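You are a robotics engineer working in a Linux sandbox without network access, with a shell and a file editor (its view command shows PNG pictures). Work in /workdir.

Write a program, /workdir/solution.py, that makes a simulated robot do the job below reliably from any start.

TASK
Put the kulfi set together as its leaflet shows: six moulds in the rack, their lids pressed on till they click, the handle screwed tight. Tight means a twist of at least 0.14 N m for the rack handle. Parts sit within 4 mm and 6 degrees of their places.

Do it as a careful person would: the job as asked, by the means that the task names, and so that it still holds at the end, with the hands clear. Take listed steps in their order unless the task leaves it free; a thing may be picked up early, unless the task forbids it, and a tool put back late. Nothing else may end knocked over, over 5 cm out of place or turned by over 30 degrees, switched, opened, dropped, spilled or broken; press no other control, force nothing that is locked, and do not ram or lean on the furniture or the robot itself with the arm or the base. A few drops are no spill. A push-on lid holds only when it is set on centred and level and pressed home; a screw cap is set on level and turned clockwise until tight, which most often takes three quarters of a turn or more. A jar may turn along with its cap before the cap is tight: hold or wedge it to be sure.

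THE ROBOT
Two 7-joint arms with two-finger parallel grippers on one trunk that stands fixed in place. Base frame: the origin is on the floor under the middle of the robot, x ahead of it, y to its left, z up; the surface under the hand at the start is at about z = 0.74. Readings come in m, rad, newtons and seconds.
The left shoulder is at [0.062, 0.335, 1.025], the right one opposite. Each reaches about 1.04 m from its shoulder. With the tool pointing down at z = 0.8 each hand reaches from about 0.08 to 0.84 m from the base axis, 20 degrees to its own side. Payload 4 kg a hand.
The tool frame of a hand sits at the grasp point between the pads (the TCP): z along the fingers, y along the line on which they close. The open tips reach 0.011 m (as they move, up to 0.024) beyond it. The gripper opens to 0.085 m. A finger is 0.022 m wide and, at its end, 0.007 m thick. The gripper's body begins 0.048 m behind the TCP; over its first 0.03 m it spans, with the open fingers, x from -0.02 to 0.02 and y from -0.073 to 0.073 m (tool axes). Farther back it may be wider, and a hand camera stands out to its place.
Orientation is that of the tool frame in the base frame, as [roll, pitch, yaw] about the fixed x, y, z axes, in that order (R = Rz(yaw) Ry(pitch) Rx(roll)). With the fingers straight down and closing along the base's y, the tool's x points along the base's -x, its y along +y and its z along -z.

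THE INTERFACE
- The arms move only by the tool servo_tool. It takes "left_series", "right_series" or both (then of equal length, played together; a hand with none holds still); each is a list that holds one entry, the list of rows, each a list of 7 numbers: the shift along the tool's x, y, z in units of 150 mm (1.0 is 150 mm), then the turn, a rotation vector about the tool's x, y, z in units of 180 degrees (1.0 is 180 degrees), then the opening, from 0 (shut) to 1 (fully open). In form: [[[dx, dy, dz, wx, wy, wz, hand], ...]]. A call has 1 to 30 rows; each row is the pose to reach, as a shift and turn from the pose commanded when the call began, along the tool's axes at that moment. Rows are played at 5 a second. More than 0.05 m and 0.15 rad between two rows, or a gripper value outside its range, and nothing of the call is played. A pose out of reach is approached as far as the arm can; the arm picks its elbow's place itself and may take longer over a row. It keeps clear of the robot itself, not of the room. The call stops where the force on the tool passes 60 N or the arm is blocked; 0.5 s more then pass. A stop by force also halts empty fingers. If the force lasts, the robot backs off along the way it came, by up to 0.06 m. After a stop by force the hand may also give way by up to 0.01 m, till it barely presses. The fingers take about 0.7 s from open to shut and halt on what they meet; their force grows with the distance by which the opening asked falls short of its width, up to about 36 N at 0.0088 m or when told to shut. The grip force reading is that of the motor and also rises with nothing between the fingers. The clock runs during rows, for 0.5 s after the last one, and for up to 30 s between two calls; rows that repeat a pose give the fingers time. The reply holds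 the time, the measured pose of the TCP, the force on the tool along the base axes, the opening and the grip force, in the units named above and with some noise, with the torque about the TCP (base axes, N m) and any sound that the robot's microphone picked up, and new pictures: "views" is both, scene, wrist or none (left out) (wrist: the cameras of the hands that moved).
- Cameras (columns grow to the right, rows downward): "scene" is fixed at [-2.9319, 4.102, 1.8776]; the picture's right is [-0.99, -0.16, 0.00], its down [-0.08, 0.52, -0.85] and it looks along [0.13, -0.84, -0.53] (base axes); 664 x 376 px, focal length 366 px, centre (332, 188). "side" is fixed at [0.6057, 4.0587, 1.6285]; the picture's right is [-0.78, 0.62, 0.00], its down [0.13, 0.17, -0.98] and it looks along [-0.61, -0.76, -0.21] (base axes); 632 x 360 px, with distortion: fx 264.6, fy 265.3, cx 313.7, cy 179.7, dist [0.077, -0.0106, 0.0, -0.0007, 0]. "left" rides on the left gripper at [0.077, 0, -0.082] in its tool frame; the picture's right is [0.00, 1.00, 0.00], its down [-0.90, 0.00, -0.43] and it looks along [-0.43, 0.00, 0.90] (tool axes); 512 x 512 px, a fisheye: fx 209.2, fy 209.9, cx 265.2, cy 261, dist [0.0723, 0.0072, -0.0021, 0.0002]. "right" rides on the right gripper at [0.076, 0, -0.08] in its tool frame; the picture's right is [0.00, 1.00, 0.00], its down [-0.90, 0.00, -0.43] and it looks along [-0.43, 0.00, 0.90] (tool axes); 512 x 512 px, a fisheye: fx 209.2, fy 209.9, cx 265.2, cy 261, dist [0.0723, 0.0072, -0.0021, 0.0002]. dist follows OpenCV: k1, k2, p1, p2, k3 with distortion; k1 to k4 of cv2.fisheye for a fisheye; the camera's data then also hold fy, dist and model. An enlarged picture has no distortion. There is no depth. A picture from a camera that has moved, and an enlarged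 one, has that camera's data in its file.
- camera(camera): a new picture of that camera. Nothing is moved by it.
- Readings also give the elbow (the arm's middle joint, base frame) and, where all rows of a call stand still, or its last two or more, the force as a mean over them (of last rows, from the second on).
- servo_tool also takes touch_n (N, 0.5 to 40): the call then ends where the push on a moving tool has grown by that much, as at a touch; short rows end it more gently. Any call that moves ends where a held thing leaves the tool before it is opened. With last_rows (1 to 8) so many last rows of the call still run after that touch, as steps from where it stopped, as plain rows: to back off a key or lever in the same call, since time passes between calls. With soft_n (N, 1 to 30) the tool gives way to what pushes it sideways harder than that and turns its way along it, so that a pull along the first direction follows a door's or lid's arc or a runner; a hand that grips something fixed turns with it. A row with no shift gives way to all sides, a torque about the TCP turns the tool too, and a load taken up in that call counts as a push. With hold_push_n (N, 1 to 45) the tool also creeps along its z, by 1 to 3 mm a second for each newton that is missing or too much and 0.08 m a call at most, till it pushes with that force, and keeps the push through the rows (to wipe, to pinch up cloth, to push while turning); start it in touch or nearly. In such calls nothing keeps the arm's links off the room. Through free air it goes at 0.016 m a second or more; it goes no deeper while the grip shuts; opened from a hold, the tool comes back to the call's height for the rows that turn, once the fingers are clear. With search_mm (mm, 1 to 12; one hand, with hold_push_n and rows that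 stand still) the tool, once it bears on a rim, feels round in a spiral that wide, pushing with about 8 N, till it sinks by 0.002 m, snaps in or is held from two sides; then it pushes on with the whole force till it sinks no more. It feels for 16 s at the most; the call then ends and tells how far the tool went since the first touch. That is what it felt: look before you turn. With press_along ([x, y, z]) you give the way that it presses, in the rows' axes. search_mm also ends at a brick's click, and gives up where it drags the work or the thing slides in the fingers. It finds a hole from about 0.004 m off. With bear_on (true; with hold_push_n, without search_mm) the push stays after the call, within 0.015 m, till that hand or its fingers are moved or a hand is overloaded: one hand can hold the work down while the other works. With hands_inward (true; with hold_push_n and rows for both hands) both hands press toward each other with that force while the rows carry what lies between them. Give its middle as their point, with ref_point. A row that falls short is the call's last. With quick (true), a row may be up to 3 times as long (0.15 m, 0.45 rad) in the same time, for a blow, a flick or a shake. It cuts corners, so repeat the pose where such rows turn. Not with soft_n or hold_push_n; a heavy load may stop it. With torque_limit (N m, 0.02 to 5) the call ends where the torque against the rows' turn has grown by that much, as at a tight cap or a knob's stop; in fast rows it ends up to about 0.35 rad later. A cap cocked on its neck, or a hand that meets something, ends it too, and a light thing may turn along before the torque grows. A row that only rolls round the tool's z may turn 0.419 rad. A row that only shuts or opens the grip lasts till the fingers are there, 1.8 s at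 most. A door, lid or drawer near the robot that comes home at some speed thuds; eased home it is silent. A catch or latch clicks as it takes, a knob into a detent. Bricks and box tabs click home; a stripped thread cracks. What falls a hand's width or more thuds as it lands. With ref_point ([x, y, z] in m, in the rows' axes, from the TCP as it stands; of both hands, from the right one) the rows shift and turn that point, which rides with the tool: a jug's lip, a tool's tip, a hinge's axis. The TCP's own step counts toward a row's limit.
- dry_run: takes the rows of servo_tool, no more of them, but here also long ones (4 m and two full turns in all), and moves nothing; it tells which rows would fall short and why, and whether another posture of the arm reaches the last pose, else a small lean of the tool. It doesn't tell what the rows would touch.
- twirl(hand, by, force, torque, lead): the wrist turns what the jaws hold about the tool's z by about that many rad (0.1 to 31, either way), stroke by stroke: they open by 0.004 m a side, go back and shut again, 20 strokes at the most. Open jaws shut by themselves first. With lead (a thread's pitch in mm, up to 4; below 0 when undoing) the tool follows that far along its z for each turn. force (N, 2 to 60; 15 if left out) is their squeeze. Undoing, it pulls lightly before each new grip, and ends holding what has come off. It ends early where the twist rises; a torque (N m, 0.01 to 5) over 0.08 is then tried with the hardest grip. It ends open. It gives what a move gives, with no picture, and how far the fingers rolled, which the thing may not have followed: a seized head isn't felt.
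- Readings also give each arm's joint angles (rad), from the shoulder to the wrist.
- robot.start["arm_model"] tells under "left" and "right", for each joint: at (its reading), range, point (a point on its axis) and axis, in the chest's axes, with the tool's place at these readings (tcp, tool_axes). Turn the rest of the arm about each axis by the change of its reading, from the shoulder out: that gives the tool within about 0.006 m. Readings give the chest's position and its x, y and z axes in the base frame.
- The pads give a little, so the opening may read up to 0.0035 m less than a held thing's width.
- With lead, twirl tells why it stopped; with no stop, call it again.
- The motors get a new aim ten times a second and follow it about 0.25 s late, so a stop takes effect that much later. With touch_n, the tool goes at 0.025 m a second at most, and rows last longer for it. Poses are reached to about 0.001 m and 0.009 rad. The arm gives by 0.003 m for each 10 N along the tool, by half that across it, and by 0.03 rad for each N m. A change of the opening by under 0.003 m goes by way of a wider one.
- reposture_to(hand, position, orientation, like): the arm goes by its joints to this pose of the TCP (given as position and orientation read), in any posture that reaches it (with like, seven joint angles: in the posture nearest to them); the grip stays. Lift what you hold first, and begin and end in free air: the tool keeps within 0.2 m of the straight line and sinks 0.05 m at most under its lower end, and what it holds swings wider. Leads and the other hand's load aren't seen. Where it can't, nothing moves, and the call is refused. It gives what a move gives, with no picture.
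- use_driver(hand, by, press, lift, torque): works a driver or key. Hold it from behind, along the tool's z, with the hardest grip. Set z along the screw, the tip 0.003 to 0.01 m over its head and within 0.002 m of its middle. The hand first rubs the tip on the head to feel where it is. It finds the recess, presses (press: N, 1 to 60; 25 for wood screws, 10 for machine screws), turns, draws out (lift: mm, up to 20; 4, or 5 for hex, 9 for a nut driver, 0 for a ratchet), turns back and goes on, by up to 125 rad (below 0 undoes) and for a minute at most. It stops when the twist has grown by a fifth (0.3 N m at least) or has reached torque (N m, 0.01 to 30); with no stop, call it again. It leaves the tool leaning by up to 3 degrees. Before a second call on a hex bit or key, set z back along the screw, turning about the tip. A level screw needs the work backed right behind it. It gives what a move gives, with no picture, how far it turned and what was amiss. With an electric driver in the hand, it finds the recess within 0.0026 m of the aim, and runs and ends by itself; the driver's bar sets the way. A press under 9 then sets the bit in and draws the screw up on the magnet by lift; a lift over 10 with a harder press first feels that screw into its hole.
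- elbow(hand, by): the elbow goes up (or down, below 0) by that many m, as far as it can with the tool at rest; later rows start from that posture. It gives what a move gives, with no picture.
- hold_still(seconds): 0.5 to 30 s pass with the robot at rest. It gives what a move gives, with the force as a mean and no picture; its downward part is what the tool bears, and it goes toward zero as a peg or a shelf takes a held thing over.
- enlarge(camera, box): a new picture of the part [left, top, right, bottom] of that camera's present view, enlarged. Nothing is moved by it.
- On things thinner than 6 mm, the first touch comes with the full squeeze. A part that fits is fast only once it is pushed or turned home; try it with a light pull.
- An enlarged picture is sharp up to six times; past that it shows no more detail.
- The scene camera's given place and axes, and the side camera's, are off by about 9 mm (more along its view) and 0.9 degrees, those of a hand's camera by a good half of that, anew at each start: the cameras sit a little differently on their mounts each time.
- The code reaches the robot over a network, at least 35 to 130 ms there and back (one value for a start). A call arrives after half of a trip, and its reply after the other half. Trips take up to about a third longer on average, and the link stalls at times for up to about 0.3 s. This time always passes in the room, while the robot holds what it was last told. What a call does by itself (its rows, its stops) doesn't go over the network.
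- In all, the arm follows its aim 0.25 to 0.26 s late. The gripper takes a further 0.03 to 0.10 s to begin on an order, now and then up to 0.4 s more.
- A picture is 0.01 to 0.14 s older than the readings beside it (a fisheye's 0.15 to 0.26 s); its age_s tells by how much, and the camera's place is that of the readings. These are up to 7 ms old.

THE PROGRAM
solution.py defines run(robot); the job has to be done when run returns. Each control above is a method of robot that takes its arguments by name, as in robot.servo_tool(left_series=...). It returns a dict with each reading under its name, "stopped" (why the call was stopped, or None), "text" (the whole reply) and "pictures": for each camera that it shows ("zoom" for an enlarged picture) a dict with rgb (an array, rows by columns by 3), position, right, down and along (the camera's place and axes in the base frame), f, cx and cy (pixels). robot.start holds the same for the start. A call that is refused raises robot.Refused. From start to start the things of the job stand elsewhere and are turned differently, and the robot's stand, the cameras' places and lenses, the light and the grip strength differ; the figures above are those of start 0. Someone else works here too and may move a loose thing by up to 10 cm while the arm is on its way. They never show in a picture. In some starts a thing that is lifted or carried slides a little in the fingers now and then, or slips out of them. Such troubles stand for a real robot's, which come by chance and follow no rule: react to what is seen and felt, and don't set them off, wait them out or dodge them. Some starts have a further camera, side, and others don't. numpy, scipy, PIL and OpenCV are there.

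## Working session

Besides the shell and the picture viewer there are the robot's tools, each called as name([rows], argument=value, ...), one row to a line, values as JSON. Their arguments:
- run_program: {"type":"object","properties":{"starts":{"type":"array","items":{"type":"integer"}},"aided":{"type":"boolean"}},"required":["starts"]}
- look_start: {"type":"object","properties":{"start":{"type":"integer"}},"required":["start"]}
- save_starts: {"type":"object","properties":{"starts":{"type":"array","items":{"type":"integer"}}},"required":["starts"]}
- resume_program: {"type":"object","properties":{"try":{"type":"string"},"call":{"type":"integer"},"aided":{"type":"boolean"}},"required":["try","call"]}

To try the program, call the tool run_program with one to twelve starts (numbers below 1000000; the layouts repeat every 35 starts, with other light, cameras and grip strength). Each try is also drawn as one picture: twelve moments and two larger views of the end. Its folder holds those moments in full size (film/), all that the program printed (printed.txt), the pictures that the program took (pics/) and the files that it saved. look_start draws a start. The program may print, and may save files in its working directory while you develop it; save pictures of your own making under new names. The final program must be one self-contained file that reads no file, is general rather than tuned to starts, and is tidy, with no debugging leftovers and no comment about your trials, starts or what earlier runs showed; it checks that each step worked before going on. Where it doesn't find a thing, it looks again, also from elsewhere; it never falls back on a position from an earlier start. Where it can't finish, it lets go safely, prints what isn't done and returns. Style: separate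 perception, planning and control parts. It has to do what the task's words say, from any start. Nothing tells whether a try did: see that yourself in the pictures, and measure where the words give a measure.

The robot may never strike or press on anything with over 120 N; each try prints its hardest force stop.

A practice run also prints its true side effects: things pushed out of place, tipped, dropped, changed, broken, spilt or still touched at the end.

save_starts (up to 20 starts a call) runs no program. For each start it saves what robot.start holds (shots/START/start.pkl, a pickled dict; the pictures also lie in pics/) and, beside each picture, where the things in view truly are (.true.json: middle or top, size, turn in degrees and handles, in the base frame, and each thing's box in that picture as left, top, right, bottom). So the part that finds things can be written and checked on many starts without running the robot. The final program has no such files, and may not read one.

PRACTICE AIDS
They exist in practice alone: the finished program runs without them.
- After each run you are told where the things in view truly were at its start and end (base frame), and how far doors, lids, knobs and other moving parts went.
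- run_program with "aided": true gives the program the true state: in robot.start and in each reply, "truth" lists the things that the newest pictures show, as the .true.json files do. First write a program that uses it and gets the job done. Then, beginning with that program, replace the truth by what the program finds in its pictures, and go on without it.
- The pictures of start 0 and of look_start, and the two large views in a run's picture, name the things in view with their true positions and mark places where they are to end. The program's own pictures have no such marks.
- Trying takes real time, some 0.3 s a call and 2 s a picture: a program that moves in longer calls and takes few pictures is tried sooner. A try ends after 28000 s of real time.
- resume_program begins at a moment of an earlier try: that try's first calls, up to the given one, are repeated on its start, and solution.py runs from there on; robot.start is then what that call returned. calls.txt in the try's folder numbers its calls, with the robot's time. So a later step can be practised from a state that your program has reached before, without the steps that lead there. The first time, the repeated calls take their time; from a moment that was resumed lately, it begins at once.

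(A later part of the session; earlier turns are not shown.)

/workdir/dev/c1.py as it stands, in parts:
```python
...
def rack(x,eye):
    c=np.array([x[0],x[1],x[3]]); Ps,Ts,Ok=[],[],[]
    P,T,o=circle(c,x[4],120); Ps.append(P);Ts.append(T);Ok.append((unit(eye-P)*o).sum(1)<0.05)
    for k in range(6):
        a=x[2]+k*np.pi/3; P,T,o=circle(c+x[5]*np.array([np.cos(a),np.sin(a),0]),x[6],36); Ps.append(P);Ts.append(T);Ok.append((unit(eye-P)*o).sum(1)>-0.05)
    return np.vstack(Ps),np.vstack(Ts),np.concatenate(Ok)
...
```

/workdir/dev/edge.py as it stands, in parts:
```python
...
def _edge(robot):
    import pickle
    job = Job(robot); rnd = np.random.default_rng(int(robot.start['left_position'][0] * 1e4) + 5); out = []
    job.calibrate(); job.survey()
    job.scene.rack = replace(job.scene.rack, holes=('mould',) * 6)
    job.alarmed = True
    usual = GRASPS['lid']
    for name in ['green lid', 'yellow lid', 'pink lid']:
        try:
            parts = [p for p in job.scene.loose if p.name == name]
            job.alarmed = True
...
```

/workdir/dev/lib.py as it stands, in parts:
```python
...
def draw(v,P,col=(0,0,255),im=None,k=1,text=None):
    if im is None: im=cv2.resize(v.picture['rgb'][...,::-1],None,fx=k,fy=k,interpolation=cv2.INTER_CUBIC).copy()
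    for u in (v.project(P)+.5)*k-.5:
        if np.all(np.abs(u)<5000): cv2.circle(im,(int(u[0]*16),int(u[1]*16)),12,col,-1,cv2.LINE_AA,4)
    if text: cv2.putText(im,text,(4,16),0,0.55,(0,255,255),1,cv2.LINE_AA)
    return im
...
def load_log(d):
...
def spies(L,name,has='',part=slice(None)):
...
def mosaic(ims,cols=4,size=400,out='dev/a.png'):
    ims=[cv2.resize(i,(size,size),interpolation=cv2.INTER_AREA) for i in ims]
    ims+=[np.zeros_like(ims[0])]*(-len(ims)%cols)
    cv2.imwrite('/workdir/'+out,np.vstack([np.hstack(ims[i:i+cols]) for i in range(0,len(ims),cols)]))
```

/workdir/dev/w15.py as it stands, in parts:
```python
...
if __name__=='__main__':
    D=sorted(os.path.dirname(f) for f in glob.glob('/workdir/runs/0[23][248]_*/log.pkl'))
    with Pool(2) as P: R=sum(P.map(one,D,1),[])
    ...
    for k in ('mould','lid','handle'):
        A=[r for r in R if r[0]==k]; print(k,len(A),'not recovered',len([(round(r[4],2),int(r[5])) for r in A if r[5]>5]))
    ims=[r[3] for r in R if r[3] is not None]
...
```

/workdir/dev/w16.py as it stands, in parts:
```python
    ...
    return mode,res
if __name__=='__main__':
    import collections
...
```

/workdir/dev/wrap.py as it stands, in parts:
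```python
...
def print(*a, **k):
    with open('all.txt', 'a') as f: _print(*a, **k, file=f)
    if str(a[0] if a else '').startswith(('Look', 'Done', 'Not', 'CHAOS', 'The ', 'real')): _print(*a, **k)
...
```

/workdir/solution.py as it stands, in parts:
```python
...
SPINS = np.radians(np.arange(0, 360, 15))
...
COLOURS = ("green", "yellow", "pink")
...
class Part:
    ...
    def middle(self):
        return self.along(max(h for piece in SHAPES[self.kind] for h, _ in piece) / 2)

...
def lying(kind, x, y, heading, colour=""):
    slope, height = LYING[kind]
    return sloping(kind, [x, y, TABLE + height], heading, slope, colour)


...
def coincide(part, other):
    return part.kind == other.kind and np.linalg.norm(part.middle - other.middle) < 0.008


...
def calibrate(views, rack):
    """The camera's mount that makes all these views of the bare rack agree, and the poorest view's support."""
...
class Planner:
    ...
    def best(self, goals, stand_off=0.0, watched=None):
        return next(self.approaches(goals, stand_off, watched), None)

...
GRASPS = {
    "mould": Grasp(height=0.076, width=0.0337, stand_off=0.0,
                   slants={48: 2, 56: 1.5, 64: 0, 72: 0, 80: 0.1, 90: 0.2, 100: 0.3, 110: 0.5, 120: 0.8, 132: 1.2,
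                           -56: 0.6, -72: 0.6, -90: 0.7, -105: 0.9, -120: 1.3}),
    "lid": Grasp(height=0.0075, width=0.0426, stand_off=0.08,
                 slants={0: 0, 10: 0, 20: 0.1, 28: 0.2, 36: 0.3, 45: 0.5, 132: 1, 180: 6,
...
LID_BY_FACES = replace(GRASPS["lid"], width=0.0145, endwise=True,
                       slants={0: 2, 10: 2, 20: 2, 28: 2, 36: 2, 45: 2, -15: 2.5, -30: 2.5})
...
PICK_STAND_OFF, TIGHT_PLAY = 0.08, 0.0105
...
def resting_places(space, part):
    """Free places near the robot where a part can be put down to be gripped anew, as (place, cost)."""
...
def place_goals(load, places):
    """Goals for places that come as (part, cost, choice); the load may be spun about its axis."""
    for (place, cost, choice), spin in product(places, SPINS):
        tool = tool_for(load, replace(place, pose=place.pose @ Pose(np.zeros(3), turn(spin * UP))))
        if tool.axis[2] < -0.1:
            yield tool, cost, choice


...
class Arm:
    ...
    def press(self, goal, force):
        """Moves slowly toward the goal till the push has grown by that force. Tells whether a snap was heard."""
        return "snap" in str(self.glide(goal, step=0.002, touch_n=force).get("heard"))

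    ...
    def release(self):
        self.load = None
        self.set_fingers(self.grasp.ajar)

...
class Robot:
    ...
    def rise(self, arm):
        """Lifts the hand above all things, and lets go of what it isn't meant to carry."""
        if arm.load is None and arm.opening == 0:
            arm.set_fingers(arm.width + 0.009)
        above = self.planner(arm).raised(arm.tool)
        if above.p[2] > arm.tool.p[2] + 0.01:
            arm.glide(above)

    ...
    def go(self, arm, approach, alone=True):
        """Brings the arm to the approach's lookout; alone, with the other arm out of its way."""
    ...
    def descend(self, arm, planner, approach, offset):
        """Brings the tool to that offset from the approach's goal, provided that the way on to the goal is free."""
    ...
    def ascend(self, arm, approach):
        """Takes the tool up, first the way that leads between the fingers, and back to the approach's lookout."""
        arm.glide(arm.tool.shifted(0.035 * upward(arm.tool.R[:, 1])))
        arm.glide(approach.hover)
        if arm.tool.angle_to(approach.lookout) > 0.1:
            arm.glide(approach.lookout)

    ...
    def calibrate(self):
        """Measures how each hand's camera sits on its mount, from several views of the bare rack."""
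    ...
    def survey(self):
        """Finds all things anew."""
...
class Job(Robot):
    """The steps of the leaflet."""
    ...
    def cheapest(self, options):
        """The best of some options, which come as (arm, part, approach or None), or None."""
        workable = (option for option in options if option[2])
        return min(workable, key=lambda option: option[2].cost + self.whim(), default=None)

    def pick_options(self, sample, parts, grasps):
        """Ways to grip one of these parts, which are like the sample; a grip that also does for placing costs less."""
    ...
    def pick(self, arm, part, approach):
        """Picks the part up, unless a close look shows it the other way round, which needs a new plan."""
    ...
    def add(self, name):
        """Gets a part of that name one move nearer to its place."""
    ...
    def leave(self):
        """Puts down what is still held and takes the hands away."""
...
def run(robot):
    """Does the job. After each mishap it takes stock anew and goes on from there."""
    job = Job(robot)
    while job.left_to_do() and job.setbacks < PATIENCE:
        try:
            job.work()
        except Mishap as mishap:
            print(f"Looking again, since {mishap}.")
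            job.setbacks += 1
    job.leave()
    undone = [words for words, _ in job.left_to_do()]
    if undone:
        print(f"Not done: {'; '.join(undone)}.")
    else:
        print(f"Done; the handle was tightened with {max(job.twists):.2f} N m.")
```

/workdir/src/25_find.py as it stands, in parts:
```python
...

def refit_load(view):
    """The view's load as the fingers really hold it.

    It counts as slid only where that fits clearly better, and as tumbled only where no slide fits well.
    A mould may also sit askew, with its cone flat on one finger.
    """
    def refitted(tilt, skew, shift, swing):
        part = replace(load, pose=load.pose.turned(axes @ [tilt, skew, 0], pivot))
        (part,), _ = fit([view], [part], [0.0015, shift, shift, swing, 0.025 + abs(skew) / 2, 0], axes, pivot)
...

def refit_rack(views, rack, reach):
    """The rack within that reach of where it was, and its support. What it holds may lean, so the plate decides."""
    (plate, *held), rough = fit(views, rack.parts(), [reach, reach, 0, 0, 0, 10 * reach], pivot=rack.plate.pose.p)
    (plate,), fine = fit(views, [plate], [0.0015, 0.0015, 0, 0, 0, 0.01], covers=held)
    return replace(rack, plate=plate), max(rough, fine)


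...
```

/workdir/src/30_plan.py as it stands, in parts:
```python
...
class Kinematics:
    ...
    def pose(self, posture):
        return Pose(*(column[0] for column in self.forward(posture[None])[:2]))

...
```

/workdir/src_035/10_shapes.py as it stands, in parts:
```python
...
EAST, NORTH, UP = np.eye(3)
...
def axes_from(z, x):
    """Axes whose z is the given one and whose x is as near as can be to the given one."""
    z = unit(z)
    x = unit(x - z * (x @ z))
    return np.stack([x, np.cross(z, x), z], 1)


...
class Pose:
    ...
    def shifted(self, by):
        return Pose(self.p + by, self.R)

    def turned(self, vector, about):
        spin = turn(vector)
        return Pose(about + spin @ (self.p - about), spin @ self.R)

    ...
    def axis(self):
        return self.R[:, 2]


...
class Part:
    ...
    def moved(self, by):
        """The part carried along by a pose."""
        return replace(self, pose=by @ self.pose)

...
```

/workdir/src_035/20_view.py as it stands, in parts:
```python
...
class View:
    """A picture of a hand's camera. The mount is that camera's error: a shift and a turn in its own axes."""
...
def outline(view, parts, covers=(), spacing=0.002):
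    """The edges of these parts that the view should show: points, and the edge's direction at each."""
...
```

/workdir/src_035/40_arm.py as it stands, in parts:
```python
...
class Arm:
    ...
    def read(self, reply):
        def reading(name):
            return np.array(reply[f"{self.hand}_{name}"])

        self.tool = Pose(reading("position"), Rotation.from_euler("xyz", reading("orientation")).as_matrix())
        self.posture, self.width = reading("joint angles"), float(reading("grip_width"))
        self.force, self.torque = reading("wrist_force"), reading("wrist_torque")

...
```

View /workdir/dev/b.png

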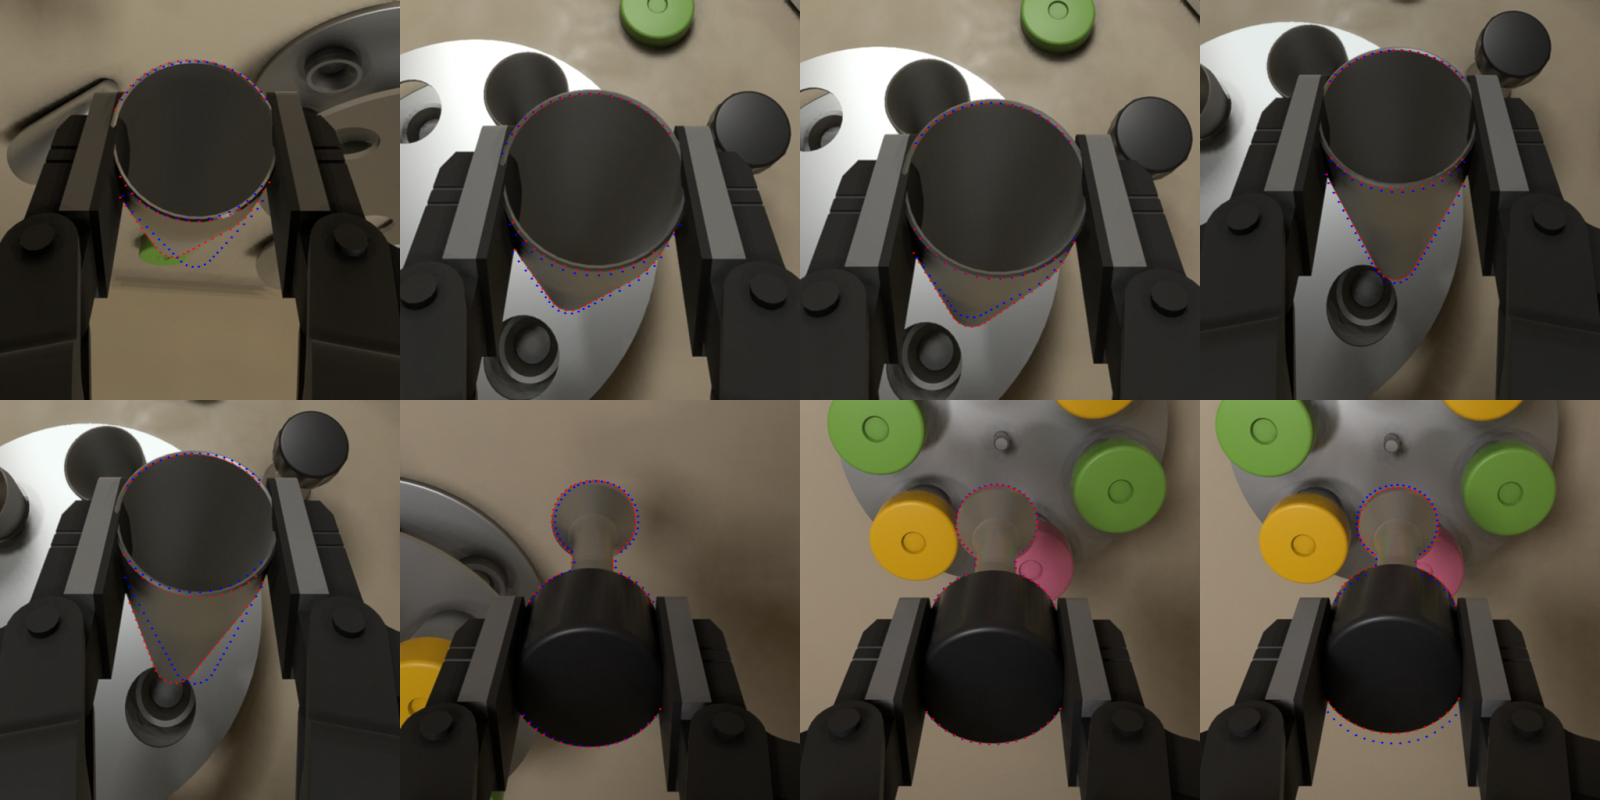

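View /workdir/dev/a.png

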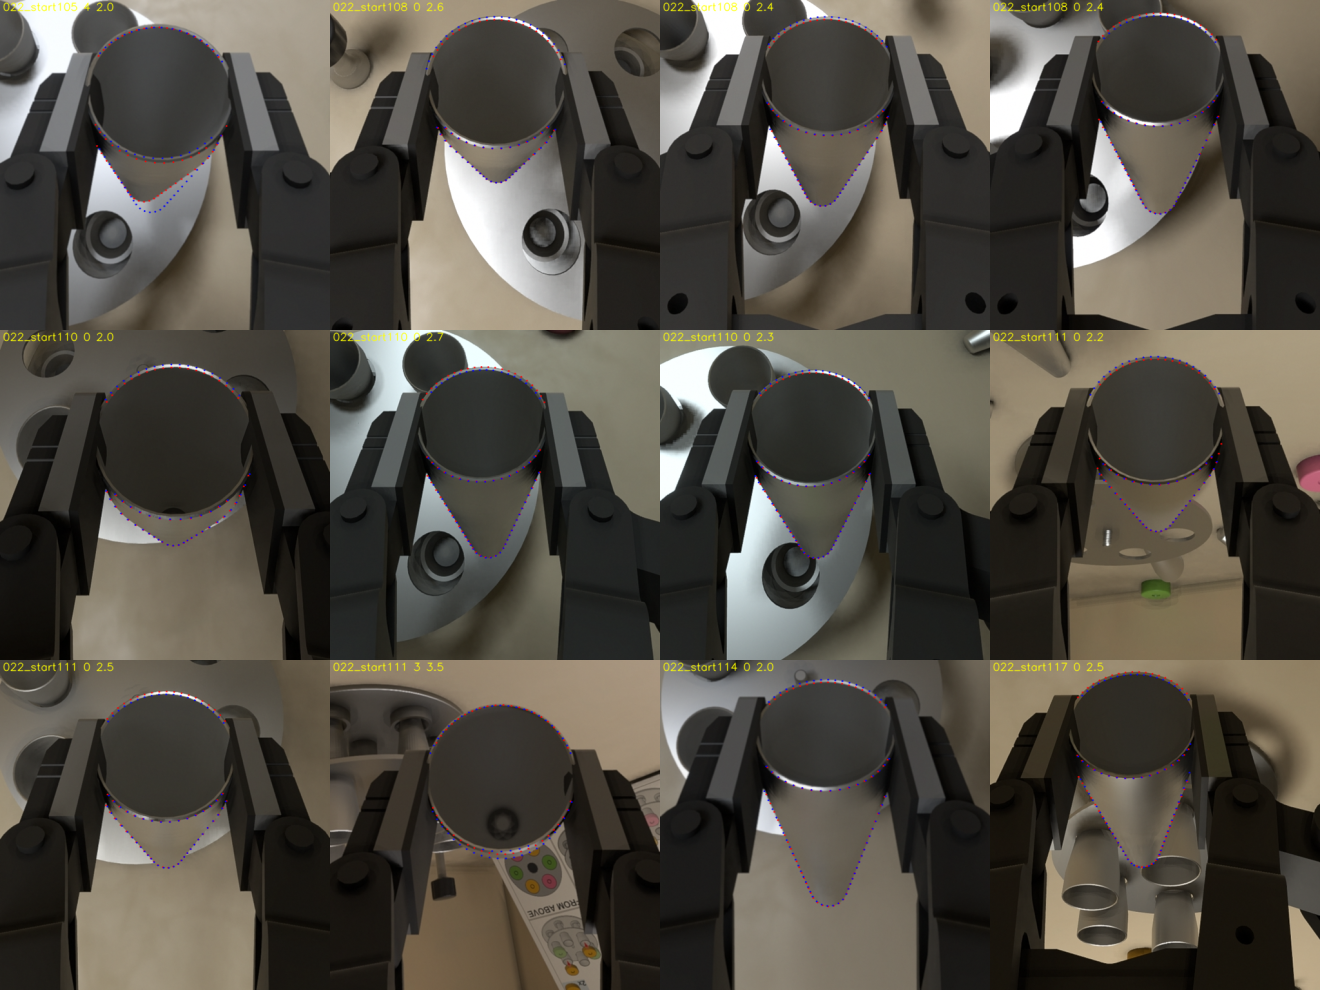

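```bash
cd /workdir/dev && cat > w19.py <<'E'
from lib import *
import lib
from multiprocessing import Pool
cv2.setNumThreads(1)
lib.print=lambda *a,**k:0
s=open('/workdir/src_035/25_find.py').read(); s=s[s.index('def refit_load'):s.index('def refit_rack')].replace('def refit_load','def old_load'); exec(s,lib.__dict__); old_load=lib.old_load
def ang(a,b): return np.degrees(np.arccos(min(1,a.pose.axis@b.pose.axis)))
def one(d):
    L=load_log(d); out=[]; last=None
    for (v,),res in spies(L,'refit_load'):
        first=last is None or np.linalg.norm(last.pose.p-v.load.pose.p)>1e-9; last=res
        if first: prior=o=n=v.load
        mk=lambda l: View(v.picture,v.mount,v.tool,v.width,v.table,l)
        o=old_load(mk(o)); n=refit_load(mk(n)); im=None
        if ang(o,n)>2:
            w=mk(None); im=draw(w,outline(w,[o.moved(v.tool)])[0],(255,0,0),draw(w,outline(w,[n.moved(v.tool)])[0],text=f'{d[-12:]} {ang(o,n):.0f} {first}'))
        rng=np.random.default_rng(v.index); t=rng.choice([-1,1])*rng.uniform(0.3,1.0); b=(0,0)
        if res.kind=='handle' or rng.random()<0.25:
            off=replace(res,pose=res.pose.turned(t*NORTH,0.013*UP).shifted(rng.uniform(-.005,.005,3)*[1,0,1]))
            b=[ang(f(mk(off)),res) for f in (old_load,refit_load)]
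        A=axes_from(prior.pose.axis,NORTH)
        out.append((res.kind,first,(o.pose.p-prior.pose.p)@A*1000,(n.pose.p-prior.pose.p)@A*1000,im,b))
    return out
if __name__=='__main__':
    D=sorted(os.path.dirname(f) for f in glob.glob('/workdir/runs/0[23][248]_*/log.pkl'))
    with Pool(2) as P: R=sum(P.map(one,D,1),[])
    for k in ('mould','lid','handle'):
        A=[r for r in R if r[0]==k and not r[1]]
        for j in (2,3): print(k,len(A),np.percentile([r[j] for r in A],[5,25,50,75,95],axis=0).T.round(1).tolist())
        print('not recovered',(np.array([r[5] for r in R if r[0]==k])>5).sum(0))
    ims=[r[4] for r in R if r[4] is not None]; print(len(ims))
    if ims: mosaic(ims[:20],5,310)
E
time timeout 570 python w19.py
```

```text
mould 159 [[-2.8, -0.5, 0.1, 0.7, 1.7], [-1.2, 0.2, 1.0, 1.6, 3.2], [-3.3, -2.0, -0.9, 0.3, 1.2]]
mould 159 [[-2.9, -0.6, 0.1, 0.7, 1.7], [-1.0, 0.2, 1.1, 1.9, 3.8], [-3.4, -1.8, -0.7, 0.3, 1.2]]
not recovered [17 20]
lid 144 [[-0.7, -0.4, -0.2, 0.1, 0.6], [-1.6, -0.8, -0.2, 0.3, 1.0], [-1.9, -0.9, -0.4, 0.1, 0.9]]
lid 144 [[-0.7, -0.4, -0.2, 0.1, 0.6], [-1.6, -0.8, -0.2, 0.3, 1.0], [-2.0, -1.0, -0.4, 0.1, 0.9]]
not recovered [3 3]
handle 24 [[-0.8, -0.2, 0.2, 0.7, 1.2], [-1.9, -0.3, 0.1, 0.8, 1.9], [-0.7, -0.0, 0.5, 0.8, 1.4]]
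handle 24 [[-0.7, -0.3, 0.1, 0.8, 1.3], [-3.0, -0.6, 0.1, 0.7, 1.4], [-0.6, -0.0, 0.4, 0.7, 1.4]]
not recovered [17 18]
15
real	4m7.952s
user	8m5.966s
sys	0m1.365s
```

View /workdir/dev/a.png

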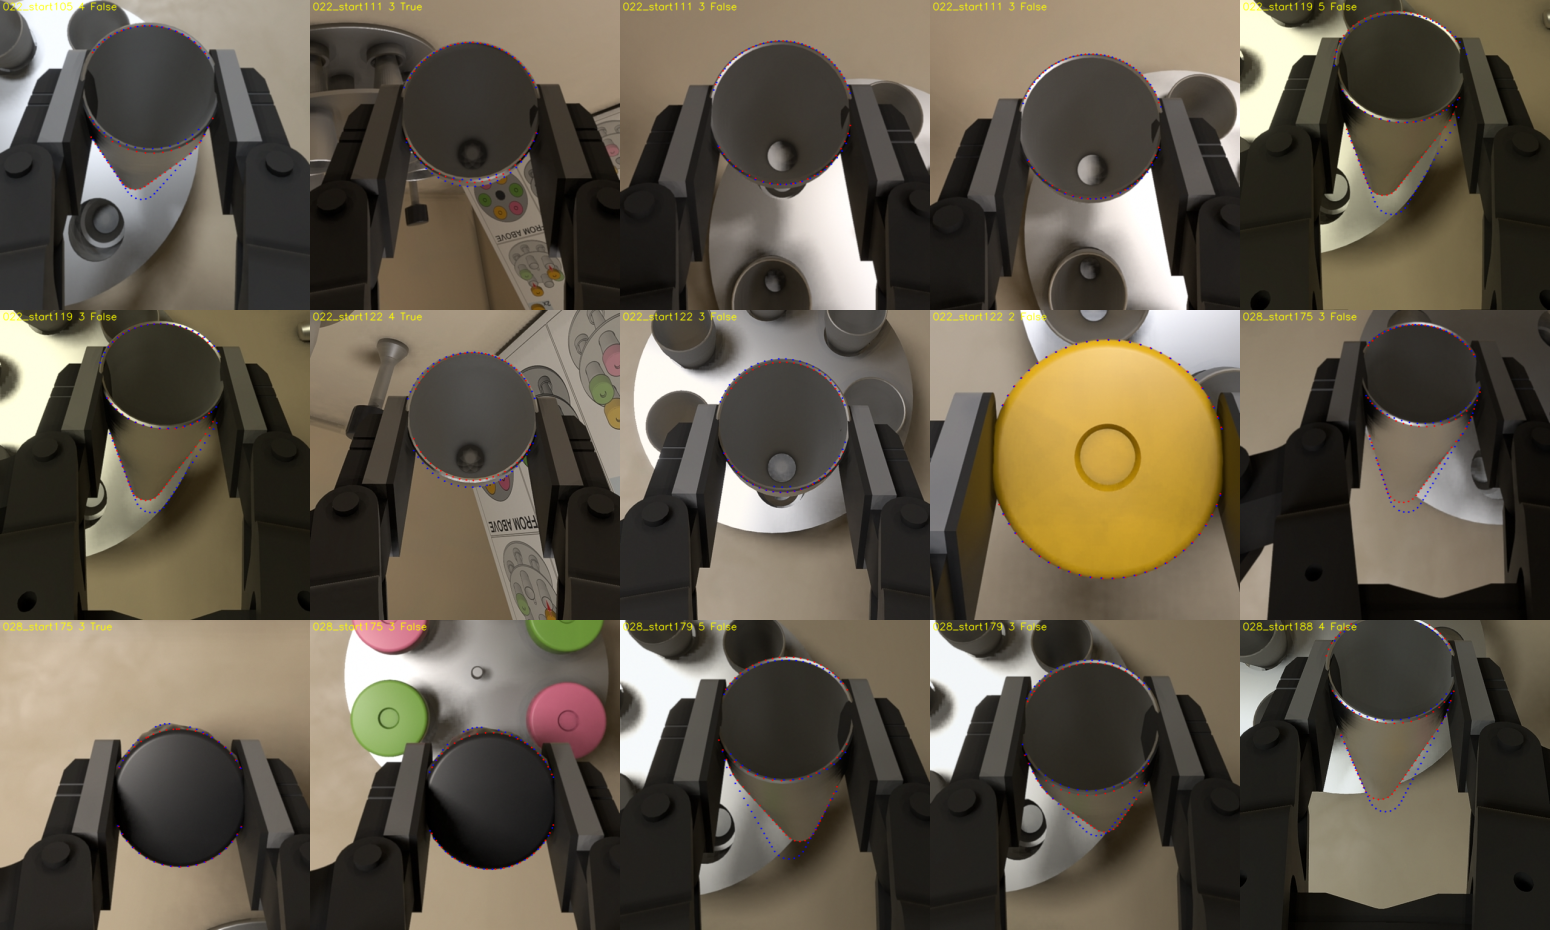

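```bash
cd /workdir && cat > dev/edge2.py <<'E'


# ---- development only: CHAOS, stands a lid on its edge by the wall and lets the job recover it
def _run(robot):
    job = Job(robot); rnd = np.random.default_rng(int(robot.start['left_position'][0] * 1e4) + 5)
    job.calibrate(); job.survey(); usual = GRASPS['lid']
    def lay(arm, places):
        planner = job.planner(arm, arm.grasp.ajar)
        ap = planner.best([(t.shifted(0.003 * UP), c + 8 * abs(t.R[2, 1]), None) for t, c, _ in place_goals(arm.load, places) if t.axis[2] < -0.6], PICK_STAND_OFF)
        job.go(arm, ap); job.descend(arm, planner, ap, 0.02 * UP); arm.press(ap.goal.shifted(-0.006 * UP), 1.5)
        lid = arm.load.moved(ap.goal.shifted(-0.003 * UP)); job.scene.loose.append(lid); arm.release(); job.ascend(arm, ap); return lid
    holder = lambda: next(a for a in job.arms if a.load)
    while 'mould' not in job.scene.rack.holes: job.add('mould')
    name = COLOURS[job.scene.rack.holes.index('mould') % 3] + ' lid'
    parts = [p for p in job.scene.loose if p.name == name]
    o = job.cheapest(job.pick_options(parts[0], parts, [replace(usual, slants={-45: 0})])); other = next(p for p in parts if p is not o[1])
    try:
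        job.pick(*o); arm = holder()
        spot = next(resting_places(job.planner(arm).space, arm.load))[0].middle
        lid = lay(arm, [(lying('lid', *spot[:2], h, arm.load.colour), 0, None) for h in SPINS])
        job.pick(*job.cheapest(o for o in job.pick_options(lid, [lid], [replace(LID_BY_FACES, play=TIGHT_PLAY)]) if o[0].hand == 'right')); arm = holder()
        h = rnd.choice([0, np.pi]) + rnd.uniform(-0.4, 0.4); sp = job.planner(arm).space
        P = [lying('lid', x, job.scene.wall + 0.06, h, arm.load.colour) for x in np.arange(0.33, 0.7, 0.03)]
        lid = lay(arm, [(p, 0.1 / (cdist(p.middle[None, :2], sp.posts[:, :2]) - sp.posts[:, 2] - 0.02).min().clip(1e-3), None) for p in P])
        job.scene.loose.remove(lid); print('CHAOS lid stands at', lid.middle, lid.pose.axis)
    except Mishap as m: print('CHAOS setup failed', m)
    job.setbacks = 1
    while job.setbacks < 4 and 'lid' not in job.scene.rack.holes:
        try:
            for a in job.arms: job.rise(a)
            job.survey()
            for p in job.scene.loose:
                if coincide(p, other): p.colour = COLOURS[COLOURS.index(p.colour) - 1]
            print('CHAOS found', [(p.middle, p.pose.axis) for p in job.scene.loose if p.name == name])
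            for k in range(10):
                if 'lid' not in job.scene.rack.holes: job.add(name); print('CHAOS move', k)
        except Mishap as m: print('Looking again', m)
        job.setbacks += 1
    job.leave(); print('Done', job.scene.rack.holes, job.clicked)
E
cat src/*.py dev/wrap.py dev/edge2.py > solution.py
```

```text
(no output)
```

run_program(starts=[2,6,13,15,19,24], aided=true)

```text
start 2: the program ran to its end; ended at 400 s after 192 calls; force stops 0; side effects: none; picture: runs/040_start2/film.png
truly, at the start (base frame, m): kulfi rack middle [0.534, -0.128, 0.773], turned -98.0 degrees; kulfi mould middle [0.463, 0.033, 0.752], turned -178.0 degrees; kulfi mould middle [0.522, -0.29, 0.752], turned -36.0 degrees; kulfi mould middle [0.566, 0.045, 0.752], turned -178.0 degrees; kulfi mould middle [0.608, -0.338, 0.752], turned -19.0 degrees; kulfi mould middle [0.72, 0.05, 0.752], turned 163.0 degrees; kulfi mould middle [0.692, -0.329, 0.752], turned -39.0 degrees; green mould lid middle [0.789, -0.054, 0.747], turned -49.0 degrees; yellow mould lid middle [0.791, -0.325, 0.747], turned -170.0 degrees; pink mould lid middle [0.581, 0.156, 0.747], turned -136.0 degrees; green mould lid middle [0.431, -0.399, 0.747], turned 178.0 degrees; yellow mould lid middle [0.339, 0.105, 0.747], turned 101.0 degrees; pink mould lid middle [0.716, -0.07, 0.747], turned 14.0 degrees; rack handle middle [0.808, 0.065, 0.783], turned -11.0 degrees; crown cover middle [0.715, 0.255, 0.747], turned -90.0 degrees; pan support middle [0.595, 0.38, 0.766], turned -90.0 degrees
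truly, at the end (base frame, m): kulfi rack middle [0.534, -0.128, 0.773], turned -98.0 degrees; kulfi mould middle [0.463, 0.033, 0.752], turned -178.0 degrees; kulfi mould middle [0.522, -0.29, 0.752], turned -36.0 degrees; kulfi mould middle [0.588, -0.106, 0.787], turned -83.0 degrees; kulfi mould middle [0.608, -0.338, 0.752], turned -19.0 degrees; kulfi mould middle [0.72, 0.05, 0.752], turned 163.0 degrees; kulfi mould middle [0.692, -0.329, 0.752], turned -39.0 degrees; green mould lid middle [0.789, -0.054, 0.747], turned -49.0 degrees; yellow mould lid middle [0.791, -0.325, 0.747], turned -170.0 degrees; pink mould lid middle [0.588, -0.106, 0.829], turned 85.0 degrees; green mould lid middle [0.431, -0.399, 0.747], turned 178.0 degrees; yellow mould lid middle [0.339, 0.105, 0.747], turned 101.0 degrees; pink mould lid middle [0.716, -0.07, 0.747], turned 14.0 degrees; rack handle middle [0.808, 0.065, 0.783], turned -11.0 degrees; pan support middle [0.595, 0.38, 0.766], turned -90.0 degrees
CHAOS lid stands at [ 0.54   -0.432   0.7615] [-0.9371 -0.3492  0.    ]
CHAOS found [(array([ 0.5368, -0.4215,  0.7615]), array([0.941 , 0.3384, 0.    ]))]
CHAOS move 0
CHAOS move 1
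CHAOS move 2
CHAOS move 3
CHAOS move 4
Done ('', '', '', '', '', 'lid') {5}
real 570 s, cpu 48 s, 277 MB

start 6: the program ran to its end; ended at 471 s after 230 calls; force stops 0; side effects: none; picture: runs/040_start6/film.png
truly, at the start (base frame, m): kulfi rack middle [0.499, -0.181, 0.773], turned -91.0 degrees; kulfi mould middle [0.434, -0.022, 0.752], turned -166.0 degrees; kulfi mould middle [0.474, -0.36, 0.752], turned -23.0 degrees; kulfi mould middle [0.537, 0.011, 0.752], turned 152.0 degrees; kulfi mould middle [0.574, -0.386, 0.752], turned 4.0 degrees; kulfi mould middle [0.615, 0.008, 0.752], turned 135.0 degrees; kulfi mould middle [0.663, -0.359, 0.752], turned -22.0 degrees; green mould lid middle [0.445, 0.201, 0.747], turned 26.0 degrees; yellow mould lid middle [0.786, -0.456, 0.747], turned 159.0 degrees; pink mould lid middle [0.767, 0.007, 0.747], turned -129.0 degrees; green mould lid middle [0.41, -0.517, 0.747], turned -23.0 degrees; yellow mould lid middle [0.779, -0.162, 0.747], turned 139.0 degrees; pink mould lid middle [0.677, -0.244, 0.747], turned -39.0 degrees; rack handle middle [0.768, -0.384, 0.783], turned -61.0 degrees; pan support middle [0.595, 0.33, 0.766], turned -90.0 degrees
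truly, at the end (base frame, m): kulfi rack middle [0.499, -0.181, 0.773], turned -91.0 degrees; kulfi mould middle [0.434, -0.022, 0.752], turned -166.0 degrees; kulfi mould middle [0.474, -0.36, 0.752], turned -23.0 degrees; kulfi mould middle [0.537, 0.011, 0.752], turned 152.0 degrees; kulfi mould middle [0.574, -0.386, 0.752], turned 4.0 degrees; kulfi mould middle [0.551, -0.153, 0.787], turned -91.0 degrees; kulfi mould middle [0.663, -0.359, 0.752], turned -22.0 degrees; green mould lid middle [0.445, 0.201, 0.747], turned 26.0 degrees; yellow mould lid middle [0.786, -0.456, 0.747], turned 159.0 degrees; pink mould lid middle [0.551, -0.153, 0.829], turned 26.0 degrees; green mould lid middle [0.41, -0.517, 0.747], turned -23.0 degrees; yellow mould lid middle [0.779, -0.162, 0.747], turned 139.0 degrees; pink mould lid middle [0.677, -0.244, 0.747], turned -39.0 degrees; rack handle middle [0.768, -0.384, 0.783], turned -61.0 degrees; pan support middle [0.595, 0.33, 0.766], turned -90.0 degrees
CHAOS lid stands at [ 0.51   -0.48    0.7615] [ 0.9306 -0.3661  0.    ]
CHAOS found [(array([ 0.5232, -0.4473,  0.7615]), array([ 0.9358, -0.3526,  0.    ]))]
CHAOS move 0
CHAOS move 1
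CHAOS move 2
CHAOS move 3
Done ('', '', '', '', '', 'lid') {5}
real 614 s, cpu 67 s, 378 MB

start 13: the program ran to its end; ended at 327 s after 167 calls; force stops 0; side effects: none; picture: runs/040_start13/film.png
truly, at the start (base frame, m): kulfi rack middle [0.618, -0.213, 0.773], turned -94.0 degrees; kulfi mould middle [0.576, -0.053, 0.752], turned 136.0 degrees; kulfi mould middle [0.562, -0.404, 0.752], turned -52.0 degrees; kulfi mould middle [0.659, -0.03, 0.752], turned 167.0 degrees; kulfi mould middle [0.655, -0.376, 0.752], turned -7.0 degrees; kulfi mould middle [0.739, -0.049, 0.752], turned 139.0 degrees; kulfi mould middle [0.729, -0.415, 0.752], turned -24.0 degrees; green mould lid middle [0.652, 0.08, 0.747], turned 131.0 degrees; yellow mould lid middle [0.435, -0.258, 0.747], turned -136.0 degrees; pink mould lid middle [0.445, -0.133, 0.747], turned 115.0 degrees; green mould lid middle [0.58, -0.522, 0.747], turned 92.0 degrees; yellow mould lid middle [0.48, -0.047, 0.747], turned -30.0 degrees; pink mould lid middle [0.783, -0.248, 0.747], turned -163.0 degrees; pan support middle [0.645, 0.28, 0.766], turned -90.0 degrees; crown cover middle [0.765, 0.155, 0.747], turned -90.0 degrees
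truly, at the end (base frame, m): kulfi rack middle [0.618, -0.213, 0.773], turned -94.0 degrees; kulfi mould middle [0.576, -0.053, 0.752], turned 136.0 degrees; kulfi mould middle [0.669, -0.188, 0.787], turned -48.0 degrees; kulfi mould middle [0.659, -0.03, 0.752], turned 167.0 degrees; kulfi mould middle [0.655, -0.376, 0.752], turned -7.0 degrees; kulfi mould middle [0.739, -0.049, 0.752], turned 139.0 degrees; kulfi mould middle [0.729, -0.415, 0.752], turned -24.0 degrees; green mould lid middle [0.652, 0.08, 0.747], turned 131.0 degrees; yellow mould lid middle [0.435, -0.258, 0.747], turned -136.0 degrees; pink mould lid middle [0.669, -0.188, 0.829], turned -2.0 degrees; green mould lid middle [0.58, -0.522, 0.747], turned 92.0 degrees; yellow mould lid middle [0.48, -0.047, 0.747], turned -30.0 degrees; pink mould lid middle [0.783, -0.248, 0.747], turned -163.0 degrees; rack handle middle [0.799, -0.186, 0.783], turned 101.0 degrees
CHAOS lid stands at [ 0.39   -0.53    0.7615] [ 0.9973  0.0737 -0.    ]
CHAOS found [(array([ 0.3885, -0.5301,  0.7615]), array([1.    , 0.0025, 0.    ]))]
CHAOS move 0
CHAOS move 1
Done ('', '', '', '', '', 'lid') {5}
real 466 s, cpu 43 s, 250 MB

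start 15: the program ran to its end; ended at 391 s after 191 calls; force stops 0; side effects: none; picture: runs/040_start15/film.png
truly, at the start (base frame, m): kulfi rack middle [0.578, -0.147, 0.773], turned -90.0 degrees; kulfi mould middle [0.515, 0.091, 0.752], turned 178.0 degrees; kulfi mould middle [0.447, -0.274, 0.752], turned -34.0 degrees; kulfi mould middle [0.615, 0.069, 0.752], turned 161.0 degrees; kulfi mould middle [0.588, -0.298, 0.752], turned -18.0 degrees; kulfi mould middle [0.721, -0.051, 0.752], turned 140.0 degrees; kulfi mould middle [0.685, -0.345, 0.752], turned -6.0 degrees; green mould lid middle [0.792, 0.101, 0.747], turned 72.0 degrees; yellow mould lid middle [0.784, -0.266, 0.747], turned 54.0 degrees; pink mould lid middle [0.528, -0.013, 0.747], turned 48.0 degrees; green mould lid middle [0.498, -0.438, 0.747], turned 107.0 degrees; yellow mould lid middle [0.311, 0.022, 0.747], turned 134.0 degrees; pink mould lid middle [0.417, -0.15, 0.747], turned 73.0 degrees; rack handle middle [0.717, -0.196, 0.783], turned -108.0 degrees; crown cover middle [0.715, 0.255, 0.747], turned -90.0 degrees; pan support middle [0.595, 0.38, 0.766], turned -90.0 degrees
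truly, at the end (base frame, m): kulfi rack middle [0.578, -0.147, 0.773], turned -90.0 degrees; kulfi mould middle [0.515, 0.091, 0.752], turned 178.0 degrees; kulfi mould middle [0.447, -0.274, 0.752], turned -34.0 degrees; kulfi mould middle [0.628, -0.119, 0.787], turned -74.0 degrees; kulfi mould middle [0.588, -0.298, 0.752], turned -18.0 degrees; kulfi mould middle [0.721, -0.051, 0.752], turned 140.0 degrees; kulfi mould middle [0.685, -0.345, 0.752], turned -6.0 degrees; green mould lid middle [0.792, 0.101, 0.747], turned 72.0 degrees; yellow mould lid middle [0.784, -0.266, 0.747], turned 54.0 degrees; pink mould lid middle [0.528, -0.013, 0.747], turned 48.0 degrees; green mould lid middle [0.498, -0.438, 0.747], turned 107.0 degrees; yellow mould lid middle [0.311, 0.022, 0.747], turned 134.0 degrees; pink mould lid middle [0.627, -0.118, 0.83], turned -135.0 degrees; rack handle middle [0.717, -0.196, 0.783], turned -108.0 degrees; pan support middle [0.595, 0.38, 0.766], turned -90.0 degrees
CHAOS lid stands at [ 0.39   -0.432   0.7615] [0.9794 0.2018 0.    ]
CHAOS found [(array([ 0.3848, -0.4302,  0.7615]), array([0.9826, 0.186 , 0.    ]))]
CHAOS move 0
CHAOS move 1
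Done ('', '', '', '', '', 'lid') {5}
real 542 s, cpu 49 s, 287 MB

start 19: the program ran to its end; ended at 310 s after 155 calls; force stops 0; side effects: none; picture: runs/040_start19/film.png
truly, at the start (base frame, m): kulfi rack middle [0.751, -0.116, 0.773], turned -85.0 degrees; kulfi mould middle [0.581, 0.069, 0.752], turned 177.0 degrees; kulfi mould middle [0.618, -0.241, 0.752], turned -26.0 degrees; kulfi mould middle [0.678, 0.04, 0.752], turned 153.0 degrees; kulfi mould middle [0.69, -0.287, 0.752], turned -20.0 degrees; kulfi mould middle [0.752, 0.102, 0.752], turned 159.0 degrees; kulfi mould middle [0.762, -0.303, 0.752], turned -18.0 degrees; green mould lid middle [0.66, 0.14, 0.747], turned -173.0 degrees; yellow mould lid middle [0.667, -0.398, 0.747], turned -142.0 degrees; pink mould lid middle [0.819, 0.142, 0.747], turned 155.0 degrees; green mould lid middle [0.531, -0.194, 0.747], turned 108.0 degrees; yellow mould lid middle [0.565, 0.17, 0.747], turned -60.0 degrees; pink mould lid middle [0.578, -0.431, 0.747], turned 103.0 degrees; rack handle middle [0.528, -0.012, 0.783], turned -9.0 degrees; pan support middle [0.695, 0.38, 0.766], turned -90.0 degrees; crown cover middle [0.815, 0.255, 0.747], turned -90.0 degrees
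truly, at the end (base frame, m): kulfi rack middle [0.751, -0.116, 0.773], turned -85.0 degrees; kulfi mould middle [0.804, -0.138, 0.787], turned 81.0 degrees; kulfi mould middle [0.618, -0.241, 0.752], turned -26.0 degrees; kulfi mould middle [0.678, 0.04, 0.752], turned 153.0 degrees; kulfi mould middle [0.69, -0.287, 0.752], turned -20.0 degrees; kulfi mould middle [0.752, 0.102, 0.752], turned 159.0 degrees; kulfi mould middle [0.762, -0.303, 0.752], turned -18.0 degrees; green mould lid middle [0.66, 0.14, 0.747], turned -173.0 degrees; yellow mould lid middle [0.667, -0.398, 0.747], turned -142.0 degrees; pink mould lid middle [0.819, 0.142, 0.747], turned 155.0 degrees; green mould lid middle [0.531, -0.194, 0.747], turned 108.0 degrees; yellow mould lid middle [0.804, -0.138, 0.829], turned -64.0 degrees; pink mould lid middle [0.578, -0.431, 0.747], turned 103.0 degrees; rack handle middle [0.528, -0.012, 0.783], turned -9.0 degrees
CHAOS setup failed the yellow lid slipped out of the left hand
CHAOS found [(array([0.5643, 0.1781, 0.7475]), array([0., 0., 1.]))]
CHAOS move 0
CHAOS move 1
Done ('', '', '', '', 'lid', '') {4}
real 390 s, cpu 39 s, 252 MB

start 24: the program ran to its end; ended at 625 s after 305 calls; force stops 0; side effects: none; picture: runs/040_start24/film.png
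truly, at the start (base frame, m): kulfi rack middle [0.613, -0.139, 0.773], turned -85.0 degrees; kulfi mould middle [0.516, 0.025, 0.752], turned 166.0 degrees; kulfi mould middle [0.514, -0.348, 0.752], turned -42.0 degrees; kulfi mould middle [0.598, 0.071, 0.752], turned 174.0 degrees; kulfi mould middle [0.597, -0.302, 0.752], turned -10.0 degrees; kulfi mould middle [0.714, 0.032, 0.752], turned 152.0 degrees; kulfi mould middle [0.687, -0.321, 0.752], turned -18.0 degrees; green mould lid middle [0.538, 0.211, 0.747], turned -49.0 degrees; yellow mould lid middle [0.746, -0.438, 0.747], turned 125.0 degrees; pink mould lid middle [0.377, -0.036, 0.747], turned -113.0 degrees; green mould lid middle [0.313, -0.331, 0.747], turned -84.0 degrees; yellow mould lid middle [0.826, 0.156, 0.747], turned 7.0 degrees; pink mould lid middle [0.607, -0.416, 0.747], turned -142.0 degrees; rack handle middle [0.44, -0.254, 0.783], turned -48.0 degrees; crown cover middle [0.715, 0.255, 0.747], turned -90.0 degrees
truly, at the end (base frame, m): kulfi rack middle [0.613, -0.139, 0.773], turned -85.0 degrees; kulfi mould middle [0.516, 0.025, 0.752], turned 166.0 degrees; kulfi mould middle [0.514, -0.348, 0.752], turned -42.0 degrees; kulfi mould middle [0.598, 0.071, 0.752], turned 174.0 degrees; kulfi mould middle [0.597, -0.302, 0.752], turned -10.0 degrees; kulfi mould middle [0.667, -0.164, 0.787], turned -85.0 degrees; kulfi mould middle [0.687, -0.321, 0.752], turned -18.0 degrees; green mould lid middle [0.538, 0.211, 0.747], turned -49.0 degrees; yellow mould lid middle [0.667, -0.164, 0.829], turned 156.0 degrees; pink mould lid middle [0.377, -0.036, 0.747], turned -113.0 degrees; green mould lid middle [0.313, -0.331, 0.747], turned -84.0 degrees; yellow mould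 lid middle [0.826, 0.156, 0.747], turned 7.0 degrees; pink mould lid middle [0.607, -0.416, 0.747], turned -142.0 degrees; rack handle middle [0.44, -0.254, 0.783], turned -48.0 degrees; pan support middle [0.595, 0.38, 0.766], turned -90.0 degrees
CHAOS lid stands at [ 0.39   -0.432   0.7615] [-0.9313  0.3643  0.    ]
CHAOS found []
Looking again no yellow lid is to be seen
CHAOS found [(array([ 0.3911, -0.4368,  0.7615]), array([ 0.9356, -0.3531,  0.    ]))]
CHAOS move 0
CHAOS move 1
CHAOS move 2
CHAOS move 3
CHAOS move 4
Done ('', '', '', '', 'lid', '') {4}
real 820 s, cpu 116 s, 324 MB
```

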